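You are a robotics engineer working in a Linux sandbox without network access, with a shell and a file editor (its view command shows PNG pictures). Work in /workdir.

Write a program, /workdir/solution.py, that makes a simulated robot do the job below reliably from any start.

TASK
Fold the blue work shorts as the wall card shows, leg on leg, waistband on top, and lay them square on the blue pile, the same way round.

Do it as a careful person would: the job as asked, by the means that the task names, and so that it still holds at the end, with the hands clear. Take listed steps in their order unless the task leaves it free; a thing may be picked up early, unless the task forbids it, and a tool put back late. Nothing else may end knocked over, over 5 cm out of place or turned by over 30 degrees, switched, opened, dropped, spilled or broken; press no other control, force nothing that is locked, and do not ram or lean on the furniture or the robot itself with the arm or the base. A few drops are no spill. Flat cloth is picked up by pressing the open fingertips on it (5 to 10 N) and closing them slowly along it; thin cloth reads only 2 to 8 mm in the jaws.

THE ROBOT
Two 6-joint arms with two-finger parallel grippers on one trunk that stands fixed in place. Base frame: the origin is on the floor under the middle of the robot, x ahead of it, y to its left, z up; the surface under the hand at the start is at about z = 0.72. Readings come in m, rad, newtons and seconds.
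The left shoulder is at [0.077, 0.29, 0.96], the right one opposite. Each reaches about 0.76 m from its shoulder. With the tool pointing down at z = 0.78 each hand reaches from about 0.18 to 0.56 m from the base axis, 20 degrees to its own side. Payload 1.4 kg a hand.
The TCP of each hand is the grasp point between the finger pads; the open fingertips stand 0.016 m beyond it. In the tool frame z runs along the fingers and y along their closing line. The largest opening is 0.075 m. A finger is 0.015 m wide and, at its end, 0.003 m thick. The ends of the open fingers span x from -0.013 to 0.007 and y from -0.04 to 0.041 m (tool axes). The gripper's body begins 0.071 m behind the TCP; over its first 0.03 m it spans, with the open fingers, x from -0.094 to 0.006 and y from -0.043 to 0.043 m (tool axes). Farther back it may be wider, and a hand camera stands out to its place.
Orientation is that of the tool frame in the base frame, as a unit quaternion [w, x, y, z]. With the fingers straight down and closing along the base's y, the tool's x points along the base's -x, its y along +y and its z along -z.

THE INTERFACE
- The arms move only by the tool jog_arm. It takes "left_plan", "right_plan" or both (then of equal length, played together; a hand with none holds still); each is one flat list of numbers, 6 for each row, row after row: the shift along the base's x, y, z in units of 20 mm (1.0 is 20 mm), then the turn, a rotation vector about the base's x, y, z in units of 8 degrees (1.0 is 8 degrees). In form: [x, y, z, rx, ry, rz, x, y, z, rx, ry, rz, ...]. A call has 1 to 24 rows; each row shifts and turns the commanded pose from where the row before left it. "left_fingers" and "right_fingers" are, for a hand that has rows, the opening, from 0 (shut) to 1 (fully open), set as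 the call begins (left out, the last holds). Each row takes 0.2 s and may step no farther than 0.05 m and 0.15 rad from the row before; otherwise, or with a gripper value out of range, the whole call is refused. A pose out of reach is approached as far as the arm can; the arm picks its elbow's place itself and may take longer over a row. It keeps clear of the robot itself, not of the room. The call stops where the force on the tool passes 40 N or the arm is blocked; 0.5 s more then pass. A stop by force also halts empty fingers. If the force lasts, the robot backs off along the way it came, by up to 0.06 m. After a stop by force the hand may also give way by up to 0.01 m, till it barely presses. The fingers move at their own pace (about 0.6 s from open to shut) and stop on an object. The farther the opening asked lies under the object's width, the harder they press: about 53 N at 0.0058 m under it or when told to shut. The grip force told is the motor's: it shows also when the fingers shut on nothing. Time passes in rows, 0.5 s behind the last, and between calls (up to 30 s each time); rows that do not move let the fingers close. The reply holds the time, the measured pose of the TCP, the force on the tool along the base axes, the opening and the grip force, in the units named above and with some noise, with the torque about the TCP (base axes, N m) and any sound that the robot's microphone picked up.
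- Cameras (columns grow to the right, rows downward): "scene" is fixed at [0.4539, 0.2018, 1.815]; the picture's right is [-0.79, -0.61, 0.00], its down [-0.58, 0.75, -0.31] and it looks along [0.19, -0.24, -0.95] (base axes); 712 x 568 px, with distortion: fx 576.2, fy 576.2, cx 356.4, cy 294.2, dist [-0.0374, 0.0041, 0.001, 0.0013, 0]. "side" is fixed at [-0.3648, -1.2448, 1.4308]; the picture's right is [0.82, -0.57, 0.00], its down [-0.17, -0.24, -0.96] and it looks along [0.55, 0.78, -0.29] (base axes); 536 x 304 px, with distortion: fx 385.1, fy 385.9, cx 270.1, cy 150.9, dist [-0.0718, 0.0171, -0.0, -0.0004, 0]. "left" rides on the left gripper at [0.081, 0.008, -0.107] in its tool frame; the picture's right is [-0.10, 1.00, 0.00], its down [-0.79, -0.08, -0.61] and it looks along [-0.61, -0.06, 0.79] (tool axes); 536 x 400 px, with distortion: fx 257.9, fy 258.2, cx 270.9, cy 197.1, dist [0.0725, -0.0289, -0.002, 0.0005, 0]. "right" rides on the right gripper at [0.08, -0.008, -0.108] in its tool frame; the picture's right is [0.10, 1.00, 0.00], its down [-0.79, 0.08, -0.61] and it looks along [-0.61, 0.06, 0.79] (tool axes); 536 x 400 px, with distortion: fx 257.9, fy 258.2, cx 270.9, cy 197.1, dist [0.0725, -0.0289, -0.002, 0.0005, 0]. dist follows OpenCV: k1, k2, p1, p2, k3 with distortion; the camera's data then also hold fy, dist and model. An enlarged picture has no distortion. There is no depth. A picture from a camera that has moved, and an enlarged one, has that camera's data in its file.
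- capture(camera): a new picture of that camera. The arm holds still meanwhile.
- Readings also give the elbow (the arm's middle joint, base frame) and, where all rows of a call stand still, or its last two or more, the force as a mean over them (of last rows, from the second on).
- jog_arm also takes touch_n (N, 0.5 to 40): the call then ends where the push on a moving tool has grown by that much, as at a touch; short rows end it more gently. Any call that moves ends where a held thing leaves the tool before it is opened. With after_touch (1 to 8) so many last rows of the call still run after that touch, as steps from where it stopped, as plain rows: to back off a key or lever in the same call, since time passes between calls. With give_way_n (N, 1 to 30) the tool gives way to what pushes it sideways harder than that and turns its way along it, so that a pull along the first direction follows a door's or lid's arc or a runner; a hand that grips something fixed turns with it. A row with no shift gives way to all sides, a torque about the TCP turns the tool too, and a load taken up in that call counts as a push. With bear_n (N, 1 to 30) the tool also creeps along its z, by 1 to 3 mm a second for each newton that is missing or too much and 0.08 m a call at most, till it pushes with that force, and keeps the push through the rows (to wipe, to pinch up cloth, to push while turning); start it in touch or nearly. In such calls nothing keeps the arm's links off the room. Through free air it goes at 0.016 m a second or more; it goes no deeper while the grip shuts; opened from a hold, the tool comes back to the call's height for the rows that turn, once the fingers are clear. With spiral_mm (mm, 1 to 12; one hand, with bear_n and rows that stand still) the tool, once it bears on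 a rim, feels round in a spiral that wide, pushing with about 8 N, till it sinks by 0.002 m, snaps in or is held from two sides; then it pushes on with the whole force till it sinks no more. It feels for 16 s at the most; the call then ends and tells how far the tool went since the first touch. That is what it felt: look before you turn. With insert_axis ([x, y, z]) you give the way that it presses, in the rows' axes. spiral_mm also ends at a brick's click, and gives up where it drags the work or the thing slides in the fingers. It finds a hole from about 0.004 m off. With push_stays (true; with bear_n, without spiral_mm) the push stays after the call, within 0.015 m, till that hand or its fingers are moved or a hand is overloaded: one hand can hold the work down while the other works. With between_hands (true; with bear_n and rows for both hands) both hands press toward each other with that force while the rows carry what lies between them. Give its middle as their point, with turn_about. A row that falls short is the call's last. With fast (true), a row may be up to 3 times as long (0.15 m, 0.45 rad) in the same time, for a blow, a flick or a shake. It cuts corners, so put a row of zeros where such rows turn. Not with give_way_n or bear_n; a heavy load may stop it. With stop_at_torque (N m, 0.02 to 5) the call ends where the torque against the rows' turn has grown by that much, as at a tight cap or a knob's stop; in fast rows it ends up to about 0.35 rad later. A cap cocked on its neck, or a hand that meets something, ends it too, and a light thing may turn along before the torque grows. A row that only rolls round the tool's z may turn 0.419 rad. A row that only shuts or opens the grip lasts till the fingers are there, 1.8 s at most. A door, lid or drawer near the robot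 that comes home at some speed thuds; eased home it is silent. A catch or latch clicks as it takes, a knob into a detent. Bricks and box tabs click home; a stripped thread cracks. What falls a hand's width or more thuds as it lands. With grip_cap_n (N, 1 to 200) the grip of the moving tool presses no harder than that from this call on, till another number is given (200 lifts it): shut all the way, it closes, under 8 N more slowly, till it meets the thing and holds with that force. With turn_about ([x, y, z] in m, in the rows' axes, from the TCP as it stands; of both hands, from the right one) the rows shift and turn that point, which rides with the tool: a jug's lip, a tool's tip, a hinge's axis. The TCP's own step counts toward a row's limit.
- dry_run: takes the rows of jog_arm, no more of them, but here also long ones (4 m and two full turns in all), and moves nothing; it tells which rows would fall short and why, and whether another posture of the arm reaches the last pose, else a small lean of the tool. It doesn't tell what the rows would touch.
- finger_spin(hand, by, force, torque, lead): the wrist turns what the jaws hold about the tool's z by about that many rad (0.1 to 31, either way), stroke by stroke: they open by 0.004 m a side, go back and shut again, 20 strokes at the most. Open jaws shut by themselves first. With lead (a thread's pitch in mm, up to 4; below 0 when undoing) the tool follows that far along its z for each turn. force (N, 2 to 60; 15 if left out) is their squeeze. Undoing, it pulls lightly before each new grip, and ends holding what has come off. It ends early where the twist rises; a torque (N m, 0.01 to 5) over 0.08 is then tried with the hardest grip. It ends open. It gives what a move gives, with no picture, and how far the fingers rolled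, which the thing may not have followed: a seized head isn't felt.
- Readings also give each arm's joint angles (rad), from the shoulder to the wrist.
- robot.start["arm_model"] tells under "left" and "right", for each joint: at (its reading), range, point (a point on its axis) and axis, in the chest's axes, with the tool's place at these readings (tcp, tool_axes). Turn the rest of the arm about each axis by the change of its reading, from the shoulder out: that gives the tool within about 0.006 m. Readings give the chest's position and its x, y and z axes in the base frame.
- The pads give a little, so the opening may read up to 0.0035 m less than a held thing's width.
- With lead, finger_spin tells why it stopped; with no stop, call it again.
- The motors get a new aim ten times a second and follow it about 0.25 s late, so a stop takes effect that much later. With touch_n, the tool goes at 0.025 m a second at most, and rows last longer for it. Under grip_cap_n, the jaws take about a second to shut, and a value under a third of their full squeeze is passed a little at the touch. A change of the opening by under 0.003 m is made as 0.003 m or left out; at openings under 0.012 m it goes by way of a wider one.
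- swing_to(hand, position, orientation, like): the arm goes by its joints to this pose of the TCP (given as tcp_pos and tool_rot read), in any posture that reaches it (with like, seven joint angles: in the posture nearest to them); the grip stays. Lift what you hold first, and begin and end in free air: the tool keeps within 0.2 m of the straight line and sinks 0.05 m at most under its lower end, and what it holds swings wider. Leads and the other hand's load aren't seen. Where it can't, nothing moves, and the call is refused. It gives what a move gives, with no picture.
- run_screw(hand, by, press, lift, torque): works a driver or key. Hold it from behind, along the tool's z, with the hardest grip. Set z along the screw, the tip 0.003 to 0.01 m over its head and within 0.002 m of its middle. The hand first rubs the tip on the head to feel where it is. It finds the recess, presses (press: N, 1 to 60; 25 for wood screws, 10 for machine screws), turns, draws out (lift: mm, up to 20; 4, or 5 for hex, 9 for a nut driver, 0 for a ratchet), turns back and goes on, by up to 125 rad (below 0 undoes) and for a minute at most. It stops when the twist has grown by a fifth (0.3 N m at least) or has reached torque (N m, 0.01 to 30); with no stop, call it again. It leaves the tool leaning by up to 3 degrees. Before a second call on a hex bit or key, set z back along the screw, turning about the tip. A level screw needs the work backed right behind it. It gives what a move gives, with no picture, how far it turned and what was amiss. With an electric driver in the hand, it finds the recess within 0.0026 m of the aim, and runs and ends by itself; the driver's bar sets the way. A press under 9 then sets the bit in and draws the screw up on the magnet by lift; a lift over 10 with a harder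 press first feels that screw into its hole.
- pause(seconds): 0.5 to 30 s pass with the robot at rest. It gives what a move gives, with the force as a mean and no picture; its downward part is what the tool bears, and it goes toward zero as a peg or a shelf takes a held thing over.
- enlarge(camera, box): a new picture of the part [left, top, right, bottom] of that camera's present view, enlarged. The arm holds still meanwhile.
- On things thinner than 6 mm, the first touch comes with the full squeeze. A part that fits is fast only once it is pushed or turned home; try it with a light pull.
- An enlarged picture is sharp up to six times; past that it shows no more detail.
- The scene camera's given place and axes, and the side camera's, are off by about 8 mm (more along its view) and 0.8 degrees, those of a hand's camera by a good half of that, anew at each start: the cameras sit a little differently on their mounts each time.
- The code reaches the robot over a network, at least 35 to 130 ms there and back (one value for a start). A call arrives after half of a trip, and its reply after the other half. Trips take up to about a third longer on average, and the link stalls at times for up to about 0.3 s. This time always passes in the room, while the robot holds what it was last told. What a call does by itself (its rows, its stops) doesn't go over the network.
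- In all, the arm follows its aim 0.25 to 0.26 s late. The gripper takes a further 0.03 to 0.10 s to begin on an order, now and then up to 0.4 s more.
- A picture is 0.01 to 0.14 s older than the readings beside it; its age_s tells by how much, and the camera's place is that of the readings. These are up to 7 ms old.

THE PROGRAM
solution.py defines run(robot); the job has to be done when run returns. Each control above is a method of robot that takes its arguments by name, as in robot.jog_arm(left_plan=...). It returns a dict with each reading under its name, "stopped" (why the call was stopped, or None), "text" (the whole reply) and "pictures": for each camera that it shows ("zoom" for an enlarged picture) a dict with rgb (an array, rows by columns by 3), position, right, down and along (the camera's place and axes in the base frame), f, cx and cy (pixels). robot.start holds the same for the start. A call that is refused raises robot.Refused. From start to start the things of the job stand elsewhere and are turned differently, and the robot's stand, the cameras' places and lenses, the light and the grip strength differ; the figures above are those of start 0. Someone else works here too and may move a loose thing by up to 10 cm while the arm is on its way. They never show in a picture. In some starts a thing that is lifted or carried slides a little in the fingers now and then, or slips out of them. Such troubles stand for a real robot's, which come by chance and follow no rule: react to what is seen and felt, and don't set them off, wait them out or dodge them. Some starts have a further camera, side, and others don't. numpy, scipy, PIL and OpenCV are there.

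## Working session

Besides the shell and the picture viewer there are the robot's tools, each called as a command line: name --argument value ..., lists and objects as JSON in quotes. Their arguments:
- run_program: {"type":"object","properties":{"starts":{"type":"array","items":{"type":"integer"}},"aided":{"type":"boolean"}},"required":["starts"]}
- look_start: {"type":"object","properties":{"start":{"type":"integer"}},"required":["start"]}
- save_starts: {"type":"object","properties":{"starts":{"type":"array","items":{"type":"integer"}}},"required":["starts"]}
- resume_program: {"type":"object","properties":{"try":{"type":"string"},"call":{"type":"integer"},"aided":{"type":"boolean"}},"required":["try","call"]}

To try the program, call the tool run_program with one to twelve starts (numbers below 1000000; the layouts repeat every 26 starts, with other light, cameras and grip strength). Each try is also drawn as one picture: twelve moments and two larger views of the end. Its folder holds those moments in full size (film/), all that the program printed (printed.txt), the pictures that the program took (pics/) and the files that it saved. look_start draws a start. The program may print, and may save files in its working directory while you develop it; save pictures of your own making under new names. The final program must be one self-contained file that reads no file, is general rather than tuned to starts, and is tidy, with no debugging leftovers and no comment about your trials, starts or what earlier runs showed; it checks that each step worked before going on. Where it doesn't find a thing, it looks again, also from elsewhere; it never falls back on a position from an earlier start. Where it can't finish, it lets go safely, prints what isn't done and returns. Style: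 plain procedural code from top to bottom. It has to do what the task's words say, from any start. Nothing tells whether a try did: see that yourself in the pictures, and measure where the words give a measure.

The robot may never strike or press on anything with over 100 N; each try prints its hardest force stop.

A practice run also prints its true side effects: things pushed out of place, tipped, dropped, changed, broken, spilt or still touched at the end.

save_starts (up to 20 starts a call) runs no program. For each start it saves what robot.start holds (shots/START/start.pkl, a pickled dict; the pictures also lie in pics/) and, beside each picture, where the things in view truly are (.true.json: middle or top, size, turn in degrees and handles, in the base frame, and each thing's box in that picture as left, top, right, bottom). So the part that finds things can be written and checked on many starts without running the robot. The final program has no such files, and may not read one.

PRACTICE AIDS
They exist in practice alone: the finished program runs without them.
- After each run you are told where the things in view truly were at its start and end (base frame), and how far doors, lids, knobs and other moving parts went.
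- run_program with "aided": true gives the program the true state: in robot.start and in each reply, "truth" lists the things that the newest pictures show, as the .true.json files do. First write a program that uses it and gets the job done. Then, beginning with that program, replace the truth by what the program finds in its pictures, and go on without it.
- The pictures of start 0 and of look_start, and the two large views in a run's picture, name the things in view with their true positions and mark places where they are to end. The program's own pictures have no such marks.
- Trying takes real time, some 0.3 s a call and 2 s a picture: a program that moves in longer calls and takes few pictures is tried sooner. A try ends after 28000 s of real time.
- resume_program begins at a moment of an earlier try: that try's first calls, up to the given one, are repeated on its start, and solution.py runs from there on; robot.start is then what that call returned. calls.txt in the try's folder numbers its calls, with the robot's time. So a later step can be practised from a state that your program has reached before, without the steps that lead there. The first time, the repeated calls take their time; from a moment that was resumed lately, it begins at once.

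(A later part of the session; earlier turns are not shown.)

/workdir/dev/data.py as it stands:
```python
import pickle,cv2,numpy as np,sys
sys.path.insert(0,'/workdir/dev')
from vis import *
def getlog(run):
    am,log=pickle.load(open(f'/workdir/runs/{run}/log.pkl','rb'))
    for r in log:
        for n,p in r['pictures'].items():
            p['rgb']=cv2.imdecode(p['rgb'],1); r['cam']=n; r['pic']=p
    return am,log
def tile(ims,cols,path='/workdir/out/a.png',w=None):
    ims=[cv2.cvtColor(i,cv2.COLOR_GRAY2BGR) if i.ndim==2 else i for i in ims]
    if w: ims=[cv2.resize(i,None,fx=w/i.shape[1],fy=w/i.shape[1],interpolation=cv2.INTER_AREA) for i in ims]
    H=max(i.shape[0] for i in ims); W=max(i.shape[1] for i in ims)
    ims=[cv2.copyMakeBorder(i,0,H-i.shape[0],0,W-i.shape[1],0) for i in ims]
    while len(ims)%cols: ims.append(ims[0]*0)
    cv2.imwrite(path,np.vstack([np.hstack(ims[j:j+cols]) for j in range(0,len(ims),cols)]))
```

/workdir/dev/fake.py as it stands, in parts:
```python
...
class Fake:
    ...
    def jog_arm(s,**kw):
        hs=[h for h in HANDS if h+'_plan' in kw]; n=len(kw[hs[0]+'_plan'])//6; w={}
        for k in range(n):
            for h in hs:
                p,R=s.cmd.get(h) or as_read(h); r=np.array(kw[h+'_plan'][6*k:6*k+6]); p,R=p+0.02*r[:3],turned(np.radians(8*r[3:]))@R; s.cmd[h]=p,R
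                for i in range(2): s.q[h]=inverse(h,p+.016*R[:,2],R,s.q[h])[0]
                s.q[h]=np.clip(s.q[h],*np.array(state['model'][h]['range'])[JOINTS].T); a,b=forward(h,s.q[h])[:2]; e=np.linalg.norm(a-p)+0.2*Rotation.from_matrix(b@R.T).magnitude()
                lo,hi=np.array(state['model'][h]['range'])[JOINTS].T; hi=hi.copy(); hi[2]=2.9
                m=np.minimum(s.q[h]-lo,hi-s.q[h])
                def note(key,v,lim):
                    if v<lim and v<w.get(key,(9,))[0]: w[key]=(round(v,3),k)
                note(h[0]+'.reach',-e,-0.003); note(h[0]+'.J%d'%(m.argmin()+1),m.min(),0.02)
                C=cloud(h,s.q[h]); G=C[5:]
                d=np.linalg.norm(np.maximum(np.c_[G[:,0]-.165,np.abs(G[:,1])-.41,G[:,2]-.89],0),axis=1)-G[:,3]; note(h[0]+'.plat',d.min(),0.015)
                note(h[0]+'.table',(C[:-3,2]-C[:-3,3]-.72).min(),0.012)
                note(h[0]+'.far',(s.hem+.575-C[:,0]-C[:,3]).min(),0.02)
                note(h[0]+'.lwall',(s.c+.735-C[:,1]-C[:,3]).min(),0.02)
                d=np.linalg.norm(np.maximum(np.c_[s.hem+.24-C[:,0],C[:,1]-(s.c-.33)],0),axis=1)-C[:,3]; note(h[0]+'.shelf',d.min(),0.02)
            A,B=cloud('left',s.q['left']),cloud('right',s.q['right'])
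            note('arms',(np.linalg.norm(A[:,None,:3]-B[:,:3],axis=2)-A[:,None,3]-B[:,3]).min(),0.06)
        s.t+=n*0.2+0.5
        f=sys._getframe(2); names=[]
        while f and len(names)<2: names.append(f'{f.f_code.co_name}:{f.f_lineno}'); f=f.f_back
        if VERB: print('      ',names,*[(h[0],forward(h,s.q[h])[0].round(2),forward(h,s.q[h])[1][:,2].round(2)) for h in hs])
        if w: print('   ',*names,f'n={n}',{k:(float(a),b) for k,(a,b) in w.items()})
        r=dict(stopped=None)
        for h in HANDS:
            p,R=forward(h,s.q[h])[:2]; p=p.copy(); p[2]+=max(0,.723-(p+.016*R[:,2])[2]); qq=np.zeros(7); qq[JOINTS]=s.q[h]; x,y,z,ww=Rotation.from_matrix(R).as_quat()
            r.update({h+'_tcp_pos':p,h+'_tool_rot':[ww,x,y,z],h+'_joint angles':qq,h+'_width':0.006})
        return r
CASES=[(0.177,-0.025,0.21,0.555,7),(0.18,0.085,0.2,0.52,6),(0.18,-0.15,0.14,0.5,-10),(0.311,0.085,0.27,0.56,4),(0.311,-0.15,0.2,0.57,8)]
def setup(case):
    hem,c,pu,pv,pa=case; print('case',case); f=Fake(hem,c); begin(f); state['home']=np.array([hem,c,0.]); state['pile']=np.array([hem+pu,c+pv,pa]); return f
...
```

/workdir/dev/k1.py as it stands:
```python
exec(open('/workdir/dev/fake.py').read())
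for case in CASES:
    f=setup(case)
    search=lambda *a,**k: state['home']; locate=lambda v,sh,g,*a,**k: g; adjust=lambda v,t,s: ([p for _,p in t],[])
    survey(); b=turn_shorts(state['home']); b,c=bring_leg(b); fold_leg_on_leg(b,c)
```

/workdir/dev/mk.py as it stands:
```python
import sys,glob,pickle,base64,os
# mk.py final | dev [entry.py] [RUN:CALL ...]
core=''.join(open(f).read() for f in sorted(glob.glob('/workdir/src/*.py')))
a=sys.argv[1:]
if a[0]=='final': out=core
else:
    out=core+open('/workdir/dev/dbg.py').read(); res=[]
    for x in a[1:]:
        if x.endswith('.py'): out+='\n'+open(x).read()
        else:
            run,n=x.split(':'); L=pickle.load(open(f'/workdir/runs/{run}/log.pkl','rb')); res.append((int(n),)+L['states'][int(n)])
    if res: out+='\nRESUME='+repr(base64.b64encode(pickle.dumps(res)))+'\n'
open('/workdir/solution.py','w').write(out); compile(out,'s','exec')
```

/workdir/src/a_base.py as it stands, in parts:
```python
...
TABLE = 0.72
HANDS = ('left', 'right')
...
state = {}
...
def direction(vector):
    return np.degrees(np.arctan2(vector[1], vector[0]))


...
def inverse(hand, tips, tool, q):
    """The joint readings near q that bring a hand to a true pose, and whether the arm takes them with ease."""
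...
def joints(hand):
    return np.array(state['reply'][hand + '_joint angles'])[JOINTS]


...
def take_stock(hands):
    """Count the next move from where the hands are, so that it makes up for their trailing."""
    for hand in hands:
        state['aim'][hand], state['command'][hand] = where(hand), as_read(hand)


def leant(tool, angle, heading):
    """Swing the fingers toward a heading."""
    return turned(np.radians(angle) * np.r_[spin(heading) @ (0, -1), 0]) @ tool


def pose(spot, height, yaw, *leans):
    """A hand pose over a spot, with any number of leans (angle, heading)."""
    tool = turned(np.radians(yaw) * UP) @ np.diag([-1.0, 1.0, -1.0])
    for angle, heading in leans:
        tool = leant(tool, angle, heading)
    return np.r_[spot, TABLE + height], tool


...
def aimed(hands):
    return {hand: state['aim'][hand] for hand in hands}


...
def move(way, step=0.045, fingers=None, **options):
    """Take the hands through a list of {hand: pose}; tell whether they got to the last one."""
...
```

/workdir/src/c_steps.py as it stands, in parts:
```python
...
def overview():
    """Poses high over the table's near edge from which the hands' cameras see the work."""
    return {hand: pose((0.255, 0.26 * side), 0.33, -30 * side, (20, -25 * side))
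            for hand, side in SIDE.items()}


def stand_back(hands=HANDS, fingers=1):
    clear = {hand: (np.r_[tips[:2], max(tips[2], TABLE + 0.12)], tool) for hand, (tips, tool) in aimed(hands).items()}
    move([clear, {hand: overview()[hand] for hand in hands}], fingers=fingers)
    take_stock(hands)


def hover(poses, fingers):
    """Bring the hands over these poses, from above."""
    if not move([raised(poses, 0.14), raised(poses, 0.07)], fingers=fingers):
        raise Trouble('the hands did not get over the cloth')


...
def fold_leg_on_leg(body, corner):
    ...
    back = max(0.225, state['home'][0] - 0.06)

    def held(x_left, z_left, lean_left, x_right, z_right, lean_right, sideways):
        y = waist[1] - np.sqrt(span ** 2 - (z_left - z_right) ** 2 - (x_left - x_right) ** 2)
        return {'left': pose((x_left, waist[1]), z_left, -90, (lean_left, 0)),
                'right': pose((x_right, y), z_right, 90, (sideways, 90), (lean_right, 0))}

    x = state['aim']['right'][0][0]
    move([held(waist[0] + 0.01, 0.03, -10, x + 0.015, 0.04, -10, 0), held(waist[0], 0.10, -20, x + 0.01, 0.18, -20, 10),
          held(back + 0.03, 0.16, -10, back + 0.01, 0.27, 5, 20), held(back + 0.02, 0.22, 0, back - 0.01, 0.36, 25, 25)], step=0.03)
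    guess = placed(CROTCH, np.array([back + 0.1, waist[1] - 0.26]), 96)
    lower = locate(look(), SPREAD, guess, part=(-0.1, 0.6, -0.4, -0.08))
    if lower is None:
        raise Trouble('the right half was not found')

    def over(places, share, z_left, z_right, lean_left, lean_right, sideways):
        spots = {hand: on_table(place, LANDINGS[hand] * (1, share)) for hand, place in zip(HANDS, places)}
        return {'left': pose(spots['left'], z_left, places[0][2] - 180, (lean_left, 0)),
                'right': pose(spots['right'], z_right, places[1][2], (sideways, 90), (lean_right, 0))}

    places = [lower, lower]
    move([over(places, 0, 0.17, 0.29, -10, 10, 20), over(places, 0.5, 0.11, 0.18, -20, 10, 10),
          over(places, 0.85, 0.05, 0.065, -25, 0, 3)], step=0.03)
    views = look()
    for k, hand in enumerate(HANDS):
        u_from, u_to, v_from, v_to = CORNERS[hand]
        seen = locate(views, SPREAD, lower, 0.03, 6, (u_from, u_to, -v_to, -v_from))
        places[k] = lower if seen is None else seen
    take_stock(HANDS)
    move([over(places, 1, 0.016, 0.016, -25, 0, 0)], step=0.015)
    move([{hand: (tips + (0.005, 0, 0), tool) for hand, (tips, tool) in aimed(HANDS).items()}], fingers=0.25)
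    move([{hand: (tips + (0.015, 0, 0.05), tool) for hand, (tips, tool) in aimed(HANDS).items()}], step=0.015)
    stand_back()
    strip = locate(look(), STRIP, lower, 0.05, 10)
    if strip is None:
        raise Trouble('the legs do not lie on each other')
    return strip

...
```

```bash
cd /workdir && cat > dev/k3.py <<'E'
exec(open('/workdir/dev/fake.py').read())
f=setup(CASES[0])
for z in (0.27,0.32,0.36):
  print('z',z)
  for y in (-0.36,-0.33,-0.3,-0.25,-0.2,-0.15,-0.1):
    row=[]
    for x in (0.2,0.215,0.23,0.245,0.26,0.28,0.3):
        t,R=pose((x,y),z,90,(25,90),(5,0))
        outward = direction(t[:2] - state['model']['right']['point'][0][:2]); r='  - '
        for a in range(0,70,3):
            q,ok=inverse('right',t,leant(R,a,outward),joints('right'))
            if ok: r='%3d '%a; break
        row.append(r)
    print(y,*row)
E
python3 dev/k3.py
```

```text
case (0.177, -0.025, 0.21, 0.555, 7)
z 0.27
-0.36   -    -    -    -    -    -    - 
-0.33   -    -    -    -    6    3    3 
-0.3   -    -    9    6    3    0    0 
-0.25   0    0    0    0    0    0    0 
-0.2   0    0    0    0    0    0    0 
-0.15   0    0    0    0    0    0    0 
-0.1   0    0    0    0    0    0    0 
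z 0.32
-0.36   -    -    -    -    -    -    - 
-0.33  54    -    -    -    -   18   15 
-0.3  48    -    -   24   18   15   12 
-0.25  48   18   12    9    9    6    6 
-0.2   3    0    0    0    0    0    0 
-0.15   0    0    0    0    0    0    0 
-0.1   0    0    0    0    0    0    0 
z 0.36
-0.36  63   66    -    -    -    -    - 
-0.33  57   60   66    -    -    -   24 
-0.3  51   57   63    -   30   24   21 
-0.25  48   54   27   21   18   15   15 
-0.2  12   12   12    9    9    9    9 
-0.15   3    3    3    3    3    3    3 
-0.1   0    0    0    0    0    0    0 
```

```bash
cd /workdir && python3 - <<'E'
s=open('src/c_steps.py').read()
s=s.replace("def held(x_left, z_left, lean_left, x_right, z_right, lean_right, sideways):","def held(x_left, z_left, lean_left, x_right, z_right, lean_right):")
s=s.replace("z_right, 90, (sideways, 90), (lean_right, 0))}","z_right, 90, (lean_right, 0))}")
s=s.replace("""x + 0.015, 0.04, -10, 0), held(waist[0], 0.10, -20, x + 0.01, 0.18, -20, 10),
          held(back + 0.03, 0.16, -10, back + 0.01, 0.27, 5, 20), held(back + 0.02, 0.22, 0, back - 0.01, 0.36, 25, 25)]""","""x + 0.015, 0.04, -10), held(waist[0], 0.10, -20, x + 0.01, 0.18, -15),
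          held(back + 0.03, 0.16, -10, back + 0.01, 0.27, 5), held(back + 0.02, 0.22, 0, back, 0.35, 15)]""")
s=s.replace("lean_left, lean_right, sideways):","lean_left, lean_right):")
s=s.replace("places[1][2], (sideways, 90), (lean_right, 0))}","places[1][2], (lean_right, 0))}")
s=s.replace("0.29, -10, 10, 20), over(places, 0.5, 0.11, 0.18, -20, 10, 10),","0.29, -10, 10), over(places, 0.5, 0.11, 0.18, -20, 10),")
s=s.replace("0.065, -25, 0, 3)]","0.065, -25, 0)]").replace("0.016, 0.016, -25, 0, 0)]","0.016, 0.016, -25, 0)]")
open('src/c_steps.py','w').write(s)
E
sed -i 's/hi\[2\]=2.9/hi[2]=3.0/' dev/fake.py; python3 dev/k1.py
```

```text
case (0.177, -0.025, 0.21, 0.555, 7)
case (0.18, 0.085, 0.2, 0.52, 6)
    stand_back:429 turn_shorts:540 n=13 {'r.shelf': (0.018, 5)}
    stand_back:429 fold_leg_on_leg:630 n=14 {'r.shelf': (-0.004, 6)}
case (0.18, -0.15, 0.14, 0.5, -10)
case (0.311, 0.085, 0.27, 0.56, 4)
case (0.311, -0.15, 0.2, 0.57, 8)
```

```bash
cd /workdir && python3 - <<'E'
s=open('src/c_steps.py').read()
old=s[s.index("def stand_back("):s.index("def hover(")]
new='''def stand_back(hands=HANDS):
    """Take the hands up, back along the table and then out to the overview."""
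    goal = {hand: overview()[hand] for hand in hands}
    up = {hand: (np.r_[tips[:2], max(tips[2], TABLE + 0.12)], tool) for hand, (tips, tool) in aimed(hands).items()}
    back = {hand: (np.r_[0.32, (2 * up[hand][0][1] + tips[1]) / 3, TABLE + 0.26], tool) for hand, (tips, tool) in goal.items()}
    move([up, back, goal], fingers=1)
    take_stock(hands)


'''
s=s.replace(old,new)
open('src/c_steps.py','w').write(s)
E
python3 dev/k1.py && python3 dev/mk.py dev
```

```text
case (0.177, -0.025, 0.21, 0.555, 7)
case (0.18, 0.085, 0.2, 0.52, 6)
case (0.18, -0.15, 0.14, 0.5, -10)
case (0.311, 0.085, 0.27, 0.56, 4)
case (0.311, -0.15, 0.2, 0.57, 8)
```

run_program --starts '[0,5,15,19,4,7]' --aided true

```text
start 0: the program ran to its end; ended at 47 s after 36 calls; force stops 0; side effects: none; picture: runs/019_start0/film.png
truly, at the start (base frame, m): blue work shorts middle [0.415, -0.03, 0.723], its own corners (two of the hem, then the upper outer ends) [[0.185, 0.293, 0.727], [0.169, -0.341, 0.727], [0.651, -0.234, 0.727], [0.661, 0.158, 0.731]], the middle of its top edge [0.657, -0.036, 0.722], 100% lying open
truly, at the end (base frame, m): blue work shorts middle [0.425, 0.016, 0.723], its own corners (two of the hem, then the upper outer ends) [[0.116, -0.078, 0.639], [0.718, -0.252, 0.723], [0.65, 0.202, 0.725], [0.26, 0.257, 0.73]], the middle of its top edge [0.454, 0.232, 0.722], 90% lying open; 22 mm equal elbow middle [0.574, -0.542, 1.048], turned -161.0 degrees; 22 mm equal elbow middle [0.525, -0.605, 1.048], turned -12.0 degrees
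shorts err [-2.057 -0.873  0.195] pile err in frame [-1.591  1.7   -0.268]
Traceback (most recent call last):
  File "solution.py", line 724, in run
    else: _run(robot)
          ~~~~^^^^^^^
  File "solution.py", line 644, in run
    body, corner = bring_leg(body)
                   ~~~~~~~~~^^^^^^
  File "solution.py", line 553, in bring_leg
    raise Trouble('the turned shorts were not found')
<run_path>.Trouble: the turned shorts were not found

start 5: the program ran to its end; ended at 53 s after 37 calls; force stops 0; side effects: none; picture: runs/019_start5/film.png
truly, at the start (base frame, m): blue work shorts middle [0.548, 0.026, 0.723], its own corners (two of the hem, then the upper outer ends) [[0.315, 0.346, 0.727], [0.306, -0.288, 0.727], [0.787, -0.176, 0.727], [0.792, 0.217, 0.731]], the middle of its top edge [0.79, 0.022, 0.722], 100% lying open
truly, at the end (base frame, m): blue work shorts middle [0.591, 0.007, 0.726], its own corners (two of the hem, then the upper outer ends) [[0.206, 0.061, 0.714], [0.512, -0.243, 0.722], [0.885, -0.014, 0.725], [0.635, 0.291, 0.73]], the middle of its top edge [0.759, 0.14, 0.722], 85% lying open
truly, parts that move: door lever turns from 0 (shut) to 40 (open) degrees: -0 at the start, -0 to -0 on the way, -0 at the end
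shorts err [-4.281 -2.067  0.323] pile err in frame [-0.193  4.388 -0.819]
Traceback (most recent call last):
  File "solution.py", line 724, in run
    else: _run(robot)
          ~~~~^^^^^^^
  File "solution.py", line 644, in run
    body, corner = bring_leg(body)
                   ~~~~~~~~~^^^^^^
  File "solution.py", line 553, in bring_leg
    raise Trouble('the turned shorts were not found')
<run_path>.Trouble: the turned shorts were not found

start 15: the program ran to its end; ended at 52 s after 37 calls; force stops 0; side effects: none; picture: runs/019_start15/film.png
truly, at the start (base frame, m): blue work shorts middle [0.507, -0.14, 0.723], its own corners (two of the hem, then the upper outer ends) [[0.258, 0.168, 0.726], [0.28, -0.465, 0.726], [0.755, -0.33, 0.727], [0.741, 0.062, 0.731]], the middle of its top edge [0.749, -0.132, 0.722], 100% lying open; folded blue work shorts middle [0.392, 0.414, 0.744], turned -89.0 degrees; folded blue work shorts middle [0.372, 0.411, 0.728], turned -92.0 degrees
truly, at the end (base frame, m): blue work shorts middle [0.492, -0.073, 0.724], its own corners (two of the hem, then the upper outer ends) [[0.158, -0.145, 0.663], [0.771, -0.355, 0.723], [0.714, 0.118, 0.726], [0.324, 0.162, 0.73]], the middle of its top edge [0.517, 0.141, 0.722], 90% lying open; folded blue work shorts middle [0.392, 0.414, 0.744], turned -89.0 degrees; folded blue work shorts middle [0.372, 0.411, 0.728], turned -92.0 degrees
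shorts err [-0.454 -0.25   0.155] pile err in frame [-1.682  3.131  0.234]
Traceback (most recent call last):
  File "solution.py", line 724, in run
    else: _run(robot)
          ~~~~^^^^^^^
  File "solution.py", line 644, in run
    body, corner = bring_leg(body)
                   ~~~~~~~~~^^^^^^
  File "solution.py", line 553, in bring_leg
    raise Trouble('the turned shorts were not found')
<run_path>.Trouble: the turned shorts were not found

start 19: the program ran to its end; ended at 50 s after 37 calls; force stops 0; side effects: none; picture: runs/019_start19/film.png
truly, at the start (base frame, m): blue work shorts middle [0.434, 0.077, 0.723], its own corners (two of the hem, then the upper outer ends) [[0.202, 0.398, 0.726], [0.191, -0.236, 0.726], [0.672, -0.126, 0.727], [0.679, 0.267, 0.731]], the middle of its top edge [0.676, 0.073, 0.722], 100% lying open; folded blue work shorts middle [0.406, 0.598, 0.744], turned -85.0 degrees; folded blue work shorts middle [0.387, 0.597, 0.728], turned -87.0 degrees
truly, at the end (base frame, m): blue work shorts middle [0.446, 0.114, 0.723], its own corners (two of the hem, then the upper outer ends) [[0.11, 0.019, 0.667], [0.754, -0.142, 0.723], [0.658, 0.316, 0.726], [0.266, 0.336, 0.731]], the middle of its top edge [0.46, 0.329, 0.722], 91% lying open; parts bin middle [0.57, -0.47, 1.093], turned -90.0 degrees
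shorts err [ 2.657 -0.167  0.012] pile err in frame [-0.289 -0.438  0.084]
Traceback (most recent call last):
  File "solution.py", line 724, in run
    else: _run(robot)
          ~~~~^^^^^^^
  File "solution.py", line 644, in run
    body, corner = bring_leg(body)
                   ~~~~~~~~~^^^^^^
  File "solution.py", line 553, in bring_leg
    raise Trouble('the turned shorts were not found')
<run_path>.Trouble: the turned shorts were not found

start 4: the program ran to its end; ended at 53 s after 37 calls; force stops 0; side effects: none; picture: runs/019_start4/film.png
truly, at the start (base frame, m): blue work shorts middle [0.503, 0.071, 0.723], its own corners (two of the hem, then the upper outer ends) [[0.268, 0.39, 0.727], [0.262, -0.244, 0.726], [0.743, -0.13, 0.727], [0.746, 0.263, 0.731]], the middle of its top edge [0.745, 0.069, 0.722], 100% lying open; folded blue work shorts middle [0.471, 0.628, 0.744], turned -86.0 degrees; folded blue work shorts middle [0.452, 0.627, 0.728], turned -89.0 degrees
truly, at the end (base frame, m): blue work shorts middle [0.499, 0.109, 0.724], its own corners (two of the hem, then the upper outer ends) [[0.157, 0.057, 0.671], [0.765, -0.184, 0.723], [0.721, 0.301, 0.726], [0.33, 0.335, 0.731]], the middle of its top edge [0.524, 0.321, 0.722], 90% lying open; 22 mm equal elbow middle [0.575, -0.505, 1.048], turned -12.0 degrees; parts bin middle [0.62, -0.47, 1.093], turned -90.0 degrees
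truly, parts that move: door lever turns from 0 (shut) to 40 (open) degrees: -0 at the start, -0 to -0 on the way, -0 at the end
shorts err [0.684 2.75  0.251] pile err in frame [-4.351  1.18  -0.302]
Traceback (most recent call last):
  File "solution.py", line 724, in run
    else: _run(robot)
          ~~~~^^^^^^^
  File "solution.py", line 644, in run
    body, corner = bring_leg(body)
                   ~~~~~~~~~^^^^^^
  File "solution.py", line 553, in bring_leg
    raise Trouble('the turned shorts were not found')
<run_path>.Trouble: the turned shorts were not found

start 7: the program ran to its end; ended at 51 s after 36 calls; force stops 0; side effects: none; picture: runs/019_start7/film.png
truly, at the start (base frame, m): blue work shorts middle [0.461, 0.01, 0.723], its own corners (two of the hem, then the upper outer ends) [[0.231, 0.332, 0.726], [0.216, -0.302, 0.726], [0.698, -0.194, 0.727], [0.706, 0.199, 0.731]], the middle of its top edge [0.703, 0.004, 0.722], 100% lying open
truly, at the end (base frame, m): blue work shorts middle [0.475, 0.042, 0.723], its own corners (two of the hem, then the upper outer ends) [[0.166, -0.043, 0.638], [0.75, -0.239, 0.723], [0.701, 0.231, 0.725], [0.309, 0.274, 0.73]], the middle of its top edge [0.503, 0.256, 0.722], 89% lying open
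truly, parts that move: door lever turns from 0 (shut) to 40 (open) degrees: -0 at the start, -0 to -0 on the way, -0 at the end
shorts err [-2.754  1.843 -0.315] pile err in frame [-0.765  1.929 -0.011]
Traceback (most recent call last):
  File "solution.py", line 724, in run
    else: _run(robot)
          ~~~~^^^^^^^
  File "solution.py", line 644, in run
    body, corner = bring_leg(body)
                   ~~~~~~~~~^^^^^^
  File "solution.py", line 553, in bring_leg
    raise Trouble('the turned shorts were not found')
<run_path>.Trouble: the turned shorts were not found
```

```bash
cd /workdir && tail -n 32 runs/019_start0/log.txt | cut -c1-230; for s in 4 5 7 15 19; do grep "locate bring" runs/019_start$s/log.txt; done; python3 dev/view.py 019 s last1 3 0.05 0.95 -0.5 0.5 0.0016
```

```text
#25 stand_back   t=31.1 l p=[0.254 0.261 1.048] e=[-1.  1. -2.] r=[-0.  1. -0.] z=[ 0.3  -0.15 -0.94] F=[0.3, 1.5, -3.5] w=0.0751
#25 stand_back   t=31.1 r p=[ 0.256 -0.262  1.046] e=[ 1. -2. -4.] r=[-0.  0.  0.] z=[ 0.31  0.14 -0.94] F=[0.6, 0.7, -0.1] w=0.0751
survey [ 0.175 -0.025 -1.357] [0.402 0.532 6.927]
    scene [ 0.  -0.   0.  -0.  -0.   0.   0.3  0.1  0.1] [-0.7 -2.6 -0.7]
    left [-0.8 -0.3  0.1 -0.2 -1.3  1.1 -0.6  0.1 -0.1] [-0.5  7.  -2.4]
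    right [ 0.1  0.  -0.  -0.   0.1 -1.1  0.3 -0.  -0.2] [ 0.8 -2.9 -5.2]
shorts err [-2.057 -0.873  0.195] pile err in frame [-1.591  1.7   -0.268]
#26 hover        t=33.9 l p=[0.55  0.147 0.795] e=[1. 1. 5.] r=[-0. -1.  0.] z=[ 0.11 -0.04 -0.99] F=[-5.0, 1.6, 0.3] w=0.0
#26 hover        t=33.9 r p=[ 0.242 -0.224  0.795] e=[2. 3. 5.] r=[ 1. -0. -0.] z=[ 0.    0.02 -1.  ] F=[0.0, 0.3, 1.8] w=0.0
#29 TRUTH approach [[0.182, 0.292, 0.727], [0.168, -0.342, 0.727], [0.65, -0.233, 0.727], [0.658, 0.159, 0.731]] top 0.739 centre [ 0.413 -0.03 ] open 1.0
#29 locate <lambda> ['s', 'l', 'r'] guess [ 0.175 -0.025 -1.357] -> [ 0.175 -0.026 -1.354] agree 0.76 differ 0.00 doubt [0.028 0.022 0.095] n 456
#30 press        t=36.3 l p=[0.55  0.146 0.724] e=[ 1.  0. 14.] r=[ 0. -0. -0.] z=[ 0.05 -0.02 -1.  ] F=[-7.4, 2.6, 5.5] w=0.0
#30 press        t=36.3 r p=[ 0.239 -0.228  0.722] e=[-1. -1. 12.] r=[-1.  0.  0.] z=[-0.   -0.01 -1.  ] F=[-3.2, -0.5, 21.2] w=0.0
#31 slide        t=41.8 l p=[0.267 0.14  0.723] e=[21.  8. 13.] r=[ 3. -5. -0.] z=[ 0.08  0.06 -1.  ] F=[2.0, 4.0, 12.1] w=0.0
#31 slide        t=41.8 r p=[ 0.64  -0.153  0.724] e=[ 0. -4. 14.] r=[-1. -0. -0.] z=[ 0.4   0.08 -0.91] F=[-5.7, -1.5, 3.4] w=0.0
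#32 slide        t=43.2 l p=[0.245 0.133 0.775] e=[-1.  0. -5.] r=[ 1.  0. -0.] z=[-0.    0.01 -1.  ] F=[1.8, -1.6, -1.2] w=0.0
#32 slide        t=43.2 r p=[ 0.634 -0.155  0.775] e=[-5. -6. -5.] r=[-1.  1. -0.] z=[ 0.38  0.09 -0.92] F=[-9.5, -3.2, -0.8] w=0.0
#33 stand_back   t=46.6 l p=[0.255 0.255 1.047] e=[-0. -5. -3.] r=[0. 0. 0.] z=[ 0.31 -0.14 -0.94] F=[-0.2, -1.3, -3.5] w=0.0748
#33 stand_back   t=46.6 r p=[ 0.253 -0.259  1.047] e=[-2.  1. -3.] r=[-1.  1.  0.] z=[ 0.3   0.13 -0.95] F=[-1.6, 1.1, -3.0] w=0.0751
#36 TRUTH bring_leg [[0.114, -0.079, 0.639], [0.717, -0.251, 0.723], [0.647, 0.203, 0.725], [0.257, 0.256, 0.73]] top 0.761 centre [0.423 0.016] open 0.9
#36 locate bring_leg ['s', 'l', 'r'] guess [ 0.423 -0.229 86.643] -> None agree 0.60 differ 0.38 doubt [0.069 0.083 0.244] n 246
Traceback (most recent call last):
  File "solution.py", line 724, in run
    else: _run(robot)
          ~~~~^^^^^^^
  File "solution.py", line 644, in run
    body, corner = bring_leg(body)
                   ~~~~~~~~~^^^^^^
  File "solution.py", line 553, in bring_leg
    raise Trouble('the turned shorts were not found')
<run_path>.Trouble: the turned shorts were not found

#37 locate bring_leg ['s', 'l', 'r'] guess [ 0.492 -0.145 87.619] -> None agree 0.56 differ 0.36 doubt [0.066 0.064 0.256] n 192
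#37 locate bring_leg ['s', 'l', 'r'] guess [ 0.527 -0.194 87.431] -> None agree 0.43 differ 0.20 doubt [0.093 0.092 0.387] n 135
#36 locate bring_leg ['s', 'l', 'r'] guess [ 0.467 -0.208 86.295] -> None agree 0.61 differ 0.38 doubt [0.064 0.073 0.279] n 166
#37 locate bring_leg ['s', 'l', 'r'] guess [ 0.5   -0.312 90.038] -> None agree 0.60 differ 0.38 doubt [0.065 0.052 0.226] n 214
#37 locate bring_leg ['s', 'l', 'r'] guess [ 0.448 -0.142 86.895] -> None agree 0.68 differ 0.26 doubt [0.056 0.096 0.281] n 233
```

View /workdir/out/a.png

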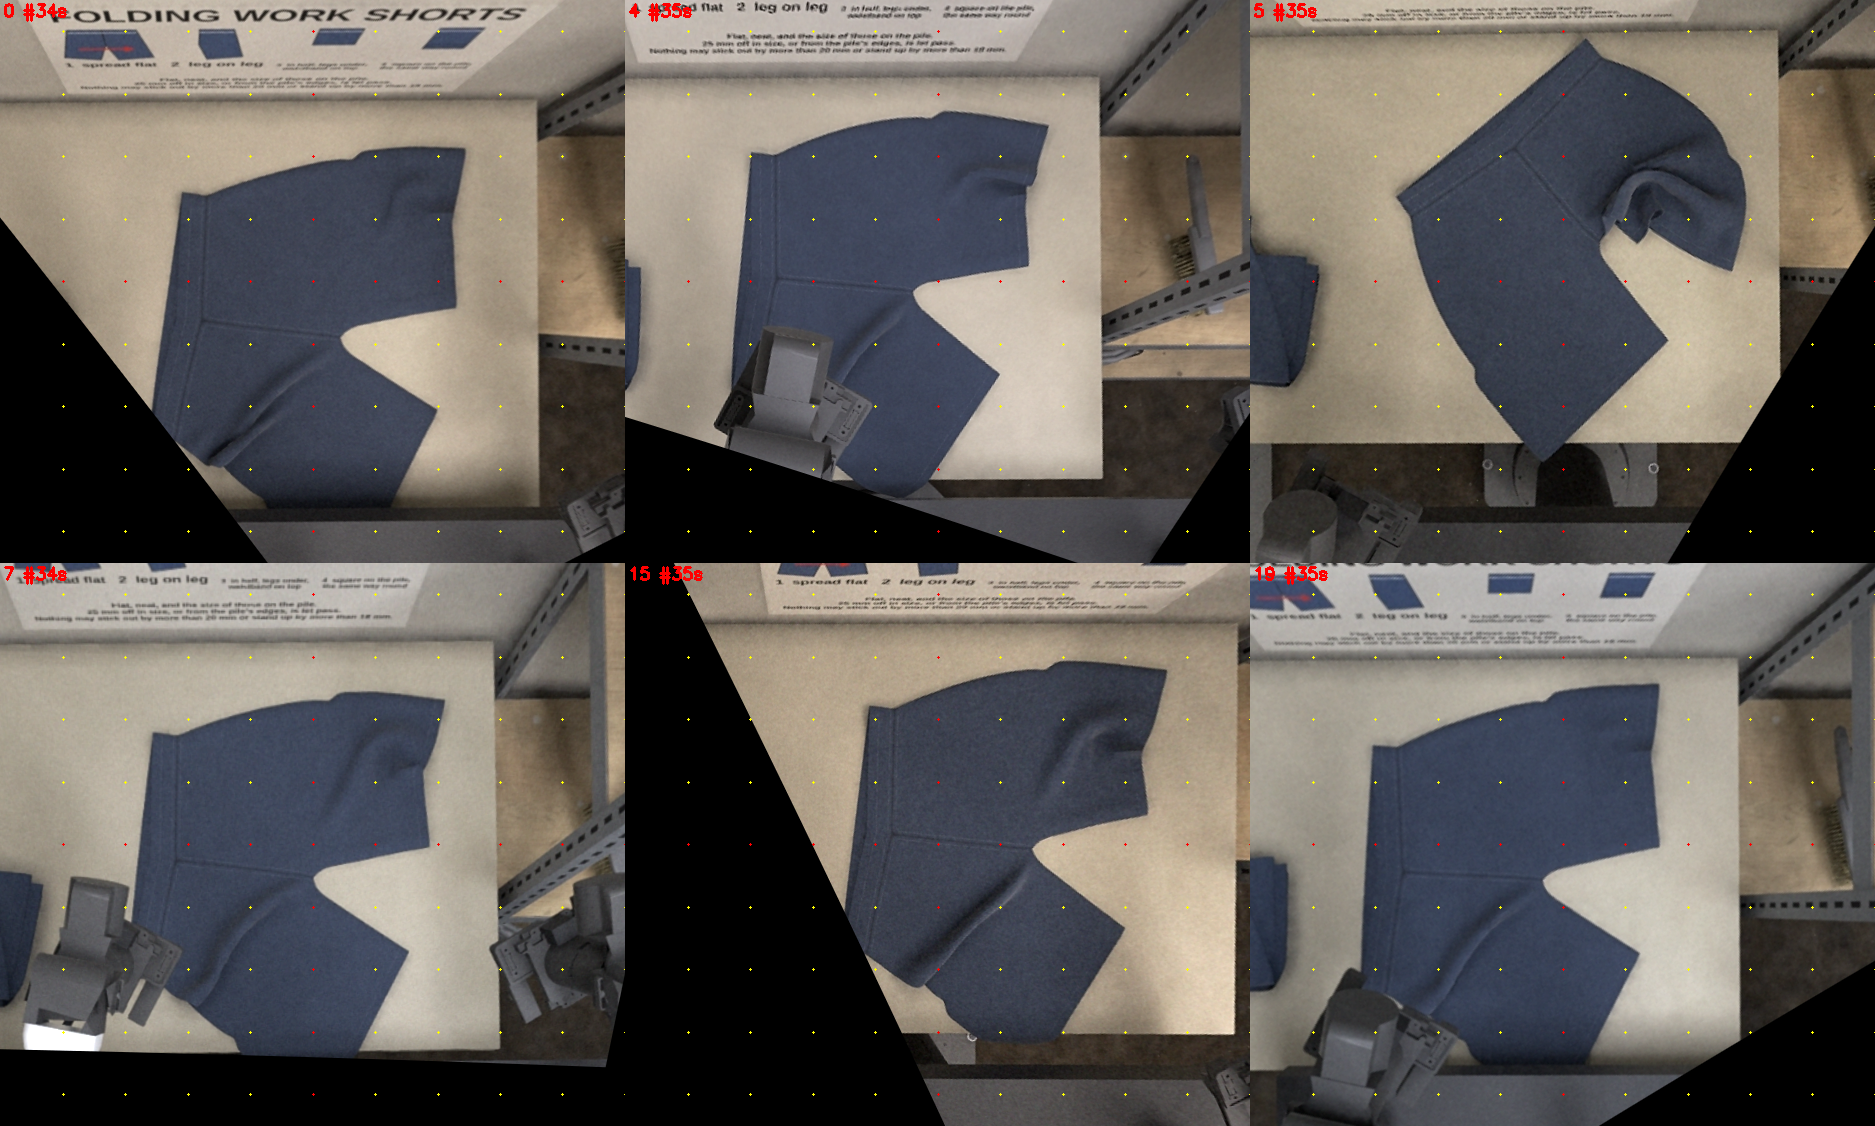

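```bash
cd /workdir && for i in 1 2 3 4 5 6 7 8 9 10 11 13; do echo "=== e$i"; cat dev/e$i.py | cut -c1-200; done
```

```text
=== e1
def run(robot):
    init(robot)
    r = rel('left', [0,0,0], tag='zero'); print(r['text'])
    r = rel('left', [0,0,0], tag='zero')
    r = rel('left', [0,0,0], tag='zero')
    go({'right': ([0.22,-0.36,1.0], ori(0))}, tag='park')
    go({'left': ([0.42,0.235,0.79], ori(0))}, tag='above')
    rel('left', [0,0,0], tag='zero', n=3)
    r = rel('left', [0,0,-0.08], tag='touch', touch_n=5, step=0.01); print(r['text'])
    G['cmd']['left'] = (meas('left')[0], G['cmd']['left'][1])
    r = rel('left', [0,0,0], tag='zero', n=2)
    r = rel('left', [0,0,0], tag='bear', n=5, bear_n=7); print(r['text'])
    snap('left')
    r = rel('left', [0,0,0], tag='close', n=10, bear_n=7, fingers={'left':0}, grip_cap_n=50); print(r['text'])
    snap('left')
    rel('left', [0,-0.02,0.08], tag='lift', step=0.02)
    snap('left','scene')
    robot.enlarge(camera='side', box=[100,100,400,300])
    rel('left', [0,-0.15,0.12], tag='lift', step=0.02)
    snap('left','scene')
    robot.enlarge(camera='side', box=[100,100,400,300])
    rel('left', [0,-0.2,-0.03], tag='lift', step=0.02)
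    snap('left','scene')
    robot.enlarge(camera='side', box=[100,100,400,300])
    go({'left': ([0.42,-0.26,0.77], ori(0,35,-60))}, tag='over', step=0.02)
    snap('left','scene')
    rel('left', [0,0,0], tag='open', n=4, fingers={'left':1})
    rel('left', [0,0.03,0.1], tag='up')
    go({'left': ([0.25,0.4,1.0], ori(0))}, tag='park')
    snap('scene')
    robot.enlarge(camera='side', box=[100,100,400,300])
=== e2
def run(robot):
    init(robot)
    P={'left':np.array([0.36,0.15,ZT]),'right':np.array([0.36,-0.2,ZT])}
    go({h:tip(P[h]+[0,0,0.03],ori(0)) for h in LR},tag='above')
    rel(LR,[0,0,-0.04],step=0.01,tag='press')
    c=np.array([0.42,-0.024,0])
    c0={h:G['cmd'][h] for h in LR}
    for a0,a1 in ((0,20),(20,45)):
        path({h:[(c+rot2(a)@(c0[h][0]-c),rot2(a)@c0[h][1]) for a in np.arange(a0+2.5,a1+0.1,2.5)] for h in LR},tag='turn')
        truth()
    rel(LR,[0,0,0.08],tag='up')
    go(PARK,tag='park')
    truth()
=== e3
def run(robot):
    init(robot)
    H,th=frame(robot.start['truth'])
    M={'left':(0.38,0.18),'right':(0.06,-0.22)}
    K0=W(H,th,0.185,0); K1=np.array([0.455,K0[1]-0.02,ZT])
    def at(s,h,z):
        a=th+(90-th)*s
        K=K0+(K1-K0)*np.array([s**3,s,0])+np.sin(np.pi*s)*np.array([0,0.04,0])
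        return poke(h,W(K,a,M[h][0]-0.185,M[h][1],z))
    go({h:at(0,h,0.04) for h in LR},tag='above',fingers={'left':0,'right':0})
    go({h:at(0,h,-0.012) for h in LR},step=0.012,tag='press')
    for s0,s1 in ((0,.5),(.5,1)):
        path({h:[at(s,h,-0.012) for s in np.linspace(s0,s1,13)[1:]] for h in LR},tag='turn')
        truth()
    rel(LR,[0,0,0.08],tag='up')
    go(PARK,tag='park')
    truth()
=== e4
def run(robot):
    init(robot)
    K=V(0.46,-0.04); P=V(0.27,-0.08)
    at=lambda a,z: poke('right',K+rot2(a)@(P-K)+[0,0,z])
    go({'left':poke('left',V(0.40,0.18,ZT+0.04)),'right':at(0,0.05)},tag='above')
    go({'left':poke('left',V(0.40,0.18,ZT-0.012)),'right':at(0,-0.012)},tag='press',step=0.013)
    path({'right':[at(a,-0.012) for a in np.linspace(0,42,7)[1:]]},tag='leg')
    rel(LR,[0,0,0.09],tag='up')
    c=corners(); B,B2,A2,A=c
    e=(A2-A); e[2]=0; e/=np.linalg.norm(e); u=np.array([-e[1],e[0],0]); yaw=np.degrees(np.arctan2(e[1],e[0]))
    gA=A+0.010*e-0.025*u; gB=B+0.012*e+0.025*u; gA[2]=gB[2]=ZT
    gB[0]=max(gB[0],0.185)
    pinch({'left':tip(gA,ori(yaw-90)),'right':tip(gB,ori(yaw+90))})
    snap('left','right')
    rel(LR,[0.005,0,0.05],tag='lift')
    snap('left','right','scene')
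=== e5
def dry(h,poses):
    rows=[]; p0,R0=G['cmd'][h]
    for p,R in poses:
        rows += list((p-p0)/0.02) + list(np.degrees(Rot.from_matrix(R@R0.T).as_rotvec())/8); p0,R0=p,R
    return G['robot'].dry_run(**{h+'_plan':[float(x) for x in rows]})['text']
def run(robot):
    init(robot)
    for yaw,tilt,td in ((90,0,0),(90,20,180),(45,25,225),(0,25,180),(0,0,0)):
        print(yaw,tilt,dry('right',[tip(V(x,-0.2),ori(yaw,tilt,td)) for x in np.arange(0.32,0.11,-0.01)])[:330])
    pinch({'left':tip(V(0.481,0.195),ori(-92)),'right':tip(V(0.463,-0.205),ori(88))},opening=1,press=0.014)
    snap('left','right')
    def both(x,zl,zr,tilt,**kw):
        go({'left':tip(V(x+0.009,0.195,ZT+zl),ori(-92,tilt,0)),'right':tip(V(x-0.009,-0.205,ZT+zr),ori(88,tilt,0))},step=0.03,tag='both',**kw)
    both(0.475,0.15,0.15,15)
    both(0.56,0.27,0.29,45)
    snap('scene'); zoom()
    both(0.58,0.24,0.26,45)
    both(0.42,0.13,0.13,30)
    snap('scene')
    both(0.30,0.025,0.025,20)
    snap('scene','left','right')
    hold(LR,3,fingers={'left':0.6,'right':0.6})
    rel(LR,[0,0,0.1])
    go(PARK,tag='park')
    truth()
=== e6
def run(robot):
    init(robot)
    go({'right':tip(V(0.30,-0.19,ZT+0.07),ori(80))},tag='turn')
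    go({'right':tip(V(0.22,-0.19,ZT+0.03),ori(85,5,180))},tag='above')
    go({'right':tip(V(0.22,-0.19,ZT-0.010),ori(85,5,180))},tag='press',step=0.014)
    go({'right':tip(V(0.35,-0.175,ZT-0.010),ori(85,5,180))},tag='push',step=0.025)
    rel('right',[0,0,0.06])
    c=corners(); B,B2,A2,A=c
    gA=A+[0.008,-0.022,0]; gB=B+[0.010,0.025,0]; gA[2]=gB[2]=ZT
    if gB[0]<0.21: return
    go({'left':tip(gA+[0,0,0.06],ori(-92))})
    pinch({'left':tip(gA,ori(-92)),'right':tip(gB,ori(90))},opening=0.7)
    snap('left','right')
    rel(LR,[0.005,0,0.05],tag='lift')
    snap('left','right')
=== e7
def run(robot):
    init(robot)
    def P(xa,za,la,xb,zb,lb,ya=0.215,yb=-0.205):
        return {'left':tip(V(xa,ya,ZT+za),ori(-90,la,0)),'right':tip(V(xb,yb,ZT+zb),ori(90,lb,0))}
    curve([P(0.29,0.08,0,0.25,0.16,0),P(0.23,0.15,0,0.23,0.27,15),P(0.22,0.20,5,0.21,0.33,30)],tag='slide')
    c=corners(); zoom(); snap('left','right')
    B,B2,A2,A=c
    e=B2-A2; e[2]=0; th=np.degrees(np.arctan2(e[1],e[0]))+75.9+90
    print('th',th)
    u=rot2(th)@[1,0,0]; v=rot2(th)@[0,1,0]
    a=A2+0.034*v-0.022*u; b=B2+0.036*v+0.025*u
    print(a,b)
    def Q(s,za,zb,la,lb):
        pa=a+v*s*0.162; pb=b+v*s*0.281; pa[2]=ZT+za; pb[2]=ZT+zb
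        return {'left':tip(pa,ori(th-180,la,0)),'right':tip(pb,ori(th,lb,0))}
    curve([Q(1,0.16,0.28,5,25),Q(0.5,0.10,0.17,0,20),Q(0.15,0.045,0.06,0,15),Q(0,0.012,0.012,0,15)],tag='fold')
    snap('left','right'); truth()
    hold(LR,1,fingers={'left':0.7,'right':0.7},tag='open')
    snap('left','right')
    rel(LR,[0.0,0,0.07],step=0.02)
    go(PARK,tag='park')
    truth()
=== e8
def run(robot):
    init(robot)
    B,A=V(0.275,-0.24),V(0.286,0.243)
    D=0.020
    gA=A+[D-0.0225-0.004,-0.028,0]; gB=B+[D-0.0225-0.004,0.035,0]
    go({'left':tip(gA+[0,0,0.06],ori(-92))})
    pinch({'left':tip(gA,ori(-92)),'right':tip(gB,ori(90))},opening=0.6,press=0.010)
    snap('left','right')
    def P(xa,za,la,xb,zb,lb,sb):
        dy=np.sqrt(0.440**2-(za-zb)**2-(xa-xb)**2)
        return {'left':tip(V(xa,0.225,ZT+za),ori(-90,la,0)),'right':tip(V(xb,0.225-dy,ZT+zb),rv([0,-np.radians(lb),0])@ori(90,sb))}
    curve([P(0.29,0.03,-10,0.28,0.04,-10,0),P(0.29,0.10,-20,0.27,0.18,-20,15)],tag='slide')
    snap('left','right')
    curve([P(0.24,0.16,-15,0.24,0.27,-5,30),P(0.22,0.21,-5,0.21,0.34,5,40)],tag='slide')
    c=corners(); snap('left','right')
    B,B2,A2,A=c
    e=B2-A2; e[2]=0; th=np.degrees(np.arctan2(e[1],e[0]))+75.9+90
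    print('th',th)
    u=rot2(th)@[1,0,0]; v=rot2(th)@[0,1,0]
    a=A2+(D-0.005)*v-0.026*u; b=B2+(D-0.003)*v+0.030*u
    def Q(s,za,zb,la,lb,sb):
        pa=a+v*s*0.176; pb=b+v*s*0.295; pa[2]=ZT+za; pb[2]=ZT+zb
        return {'left':tip(pa,ori(th-180,la,0)),'right':tip(pb,rv([0,-np.radians(lb),0])@ori(th,sb))}
    curve([Q(1,0.17,0.29,-15,0,30),Q(0.5,0.11,0.18,-20,10,15)],tag='fold')
    snap('left','right')
    curve([Q(0.15,0.045,0.06,-25,15,5),Q(0,0.010,0.010,-25,18,0)],tag='fold')
    snap('left','right')
    hold(LR,1,fingers={'left':0.7,'right':0.7},tag='open')
    rel(LR,[0.01,0,0.07],step=0.02)
    go(PARK,tag='park')
    truth()
=== e9
def run(robot):
    init(robot)
    H,th=sframe()
    M0=W(H,th,0.2,-0.14); M1=V(0.42,0.03); T=15
    def at(s,z):
        M=M0+(M1-M0)*s; a=th+(T-th)*s
        return {'left':poke('left',M+rot2(a)@[0.17,0.04,z]),'right':poke('right',M+rot2(a)@[-0.13,-0.03,z])}
    go(at(0,0.05),tag='above',fingers={'left':0,'right':0})
    go(at(0,-0.006),tag='press',step=0.014)
    curve([at(s,-0.006) for s in np.linspace(0,1,12)[1:]],tag='turn')
    rel(LR,[0,0,0.06])
    go({'left':tip(V(0.33,0.30,0.85),ori(-30)),'right':tip(V(0.33,-0.25,0.85),ori(50))},tag='aside',fingers={'left':1,'right':1})
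    H,th=sframe()
    def P(M,a,z,l,w=0.107):
        return {'left':tip(M+rot2(a)@[0,w,z],lean(ori(a-90),l,a)),'right':tip(M+rot2(a)@[0,-w,z],lean(ori(a+90),l,a))}
    M=W(H,th,0.2,-0.142)
    go(P(M,th,0.09,0),tag='over')
    pinch(P(M,th,0,0),opening=1,press=0.010)
    snap('left','right')
    curve([P(M,th,0.12,10),P(V(0.47,0.06),5,0.23,30),P(V(0.54,0.08),0,0.31,45)],tag='lift')
    snap('scene'); zoom()
    curve([P(V(0.56,0.08),0,0.29,50),P(V(0.44,0.08),0,0.14,45)],tag='lay')
    snap('scene'); zoom()
    curve([P(V(0.34,0.08),0,0.02,40)],tag='lay')
    snap('scene','left','right')
    hold(LR,1,fingers={'left':0.6,'right':0.6},tag='open')
    curve([P(V(0.29,0.08),0,0.05,25),P(V(0.28,0.08),0,0.12,10)],tag='away')
    snap('left','right')
    go({'left':tip(V(0.25,0.40,0.95),ori(0)),'right':tip(V(0.28,-0.25,0.9),ori(50))},tag='aside')
    truth()
=== e10
def run(robot):
    init(robot)
    H,th=V(0.188,0.064),24.9
    def P(M,a,z,l,s=15):
        return {'left':tip(M+[0,0,z],lean(ori(a-90,s),l,a))}
    M=W(H,th,0.2,-0.135)
    go(P(M,th,0.09,0),tag='over')
    pinch(P(M,th,0,0),opening=1,press=0.010)
    curve([P(M,th,0.12,5),P(V(0.46,0.08),10,0.23,25),P(V(0.54,0.15),0,0.32,45)],tag='lift')
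    snap('scene','left'); zoom()
    curve([P(V(0.58,0.15),0,0.29,50),P(V(0.46,0.15),0,0.14,45)],tag='lay')
    snap('scene'); zoom()
    curve([P(V(0.34,0.15),0,0.025,35)],tag='lay')
    snap('scene','left')
    hold('left',1,fingers={'left':0.6},tag='open')
    curve([P(V(0.30,0.15),0,0.05,25),P(V(0.29,0.15),0,0.12,10)],tag='away')
    snap('left')
    go({'left':tip(V(0.25,0.45,0.95),ori(0))},tag='aside')
    truth()
=== e11
def run(robot):
    init(robot)
    H,th=V(0.188,0.064),24.9
    def P(M,a,z,l,w=0.105,s=20):
        return {'left':tip(M+rot2(a)@[0,w,z],lean(ori(a-90,s),l,a)),'right':tip(M+rot2(a)@[0,-w,z],lean(ori(a+90,s),l,a))}
    M=W(H,th,0.203,-0.137)
    go(P(M,th,0.09,0),tag='over')
    pinch(P(M,th,0,0),opening=1,press=0.010)
    curve([P(M,th,0.10,5),P(V(0.45,0.05),10,0.20,20),P(V(0.52,0.08),0,0.31,45)],tag='lift')
    snap('scene','left','right'); zoom()
    curve([P(V(0.56,0.08),0,0.28,50),P(V(0.45,0.08),0,0.14,42)],tag='lay')
    snap('scene'); zoom()
    curve([P(V(0.34,0.08),0,0.022,35)],tag='lay')
    snap('scene','left','right')
    hold(LR,1,fingers={'left':0.6,'right':0.6},tag='open')
    curve([P(V(0.31,0.08),0,0.05,20),P(V(0.31,0.08),0,0.12,5)],tag='away')
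    snap('left','right')
    go({'left':tip(V(0.25,0.45,0.95),ori(0)),'right':tip(V(0.28,-0.30,0.93),ori(20))},tag='aside')
    truth(); zoom()
=== e13
import pickle
LOOKS=[(0.24,0.27,1.08,-30,20,0),(0.33,0.24,1.17,-20,35,0),(0.30,0.22,1.05,-90,0,15),(0.45,0.20,1.0,-90,0,25),(0.30,0.24,0.90,-90,0,0),(0.30,0.22,0.80,-90,0,0),(0.47,0.19,0.82,-90,0,10),(0.55,0.18,0.8
def poses(x,y,z,yaw,t,l):
    return {'left':(V(x,y,z),lean(ori(yaw,t),l,0)),'right':(V(x,-y+0.02,z),lean(ori(-yaw,t),l,0))}
def run(robot):
    init(robot)
    log=[]
    def shot(c):
        r=robot.capture(camera=c); log.append(r)
    shot('left'); shot('right')
    for k,a in enumerate(LOOKS):
        go(poses(*a),step=0.048,tag=str(k))
        shot('left'); shot('right')
        if k==0: shot('scene')
    go({'left':(V(0.22,0.42,1.07),ori(35,15)),'right':(V(0.16,-0.42,1.04),ori(-40,10))},tag='pile')
    shot('left'); shot('scene')
    go({'left':(V(0.27,0.36,1.07),ori(80,18,25))},tag='pile')
    shot('left'); shot('scene')
    for r in log:
        for p in r['pictures'].values(): p['rgb']=cv2.imencode('.png',p['rgb'])[1]
    pickle.dump((robot.start['arm_model'],log),open('log.pkl','wb'))
```

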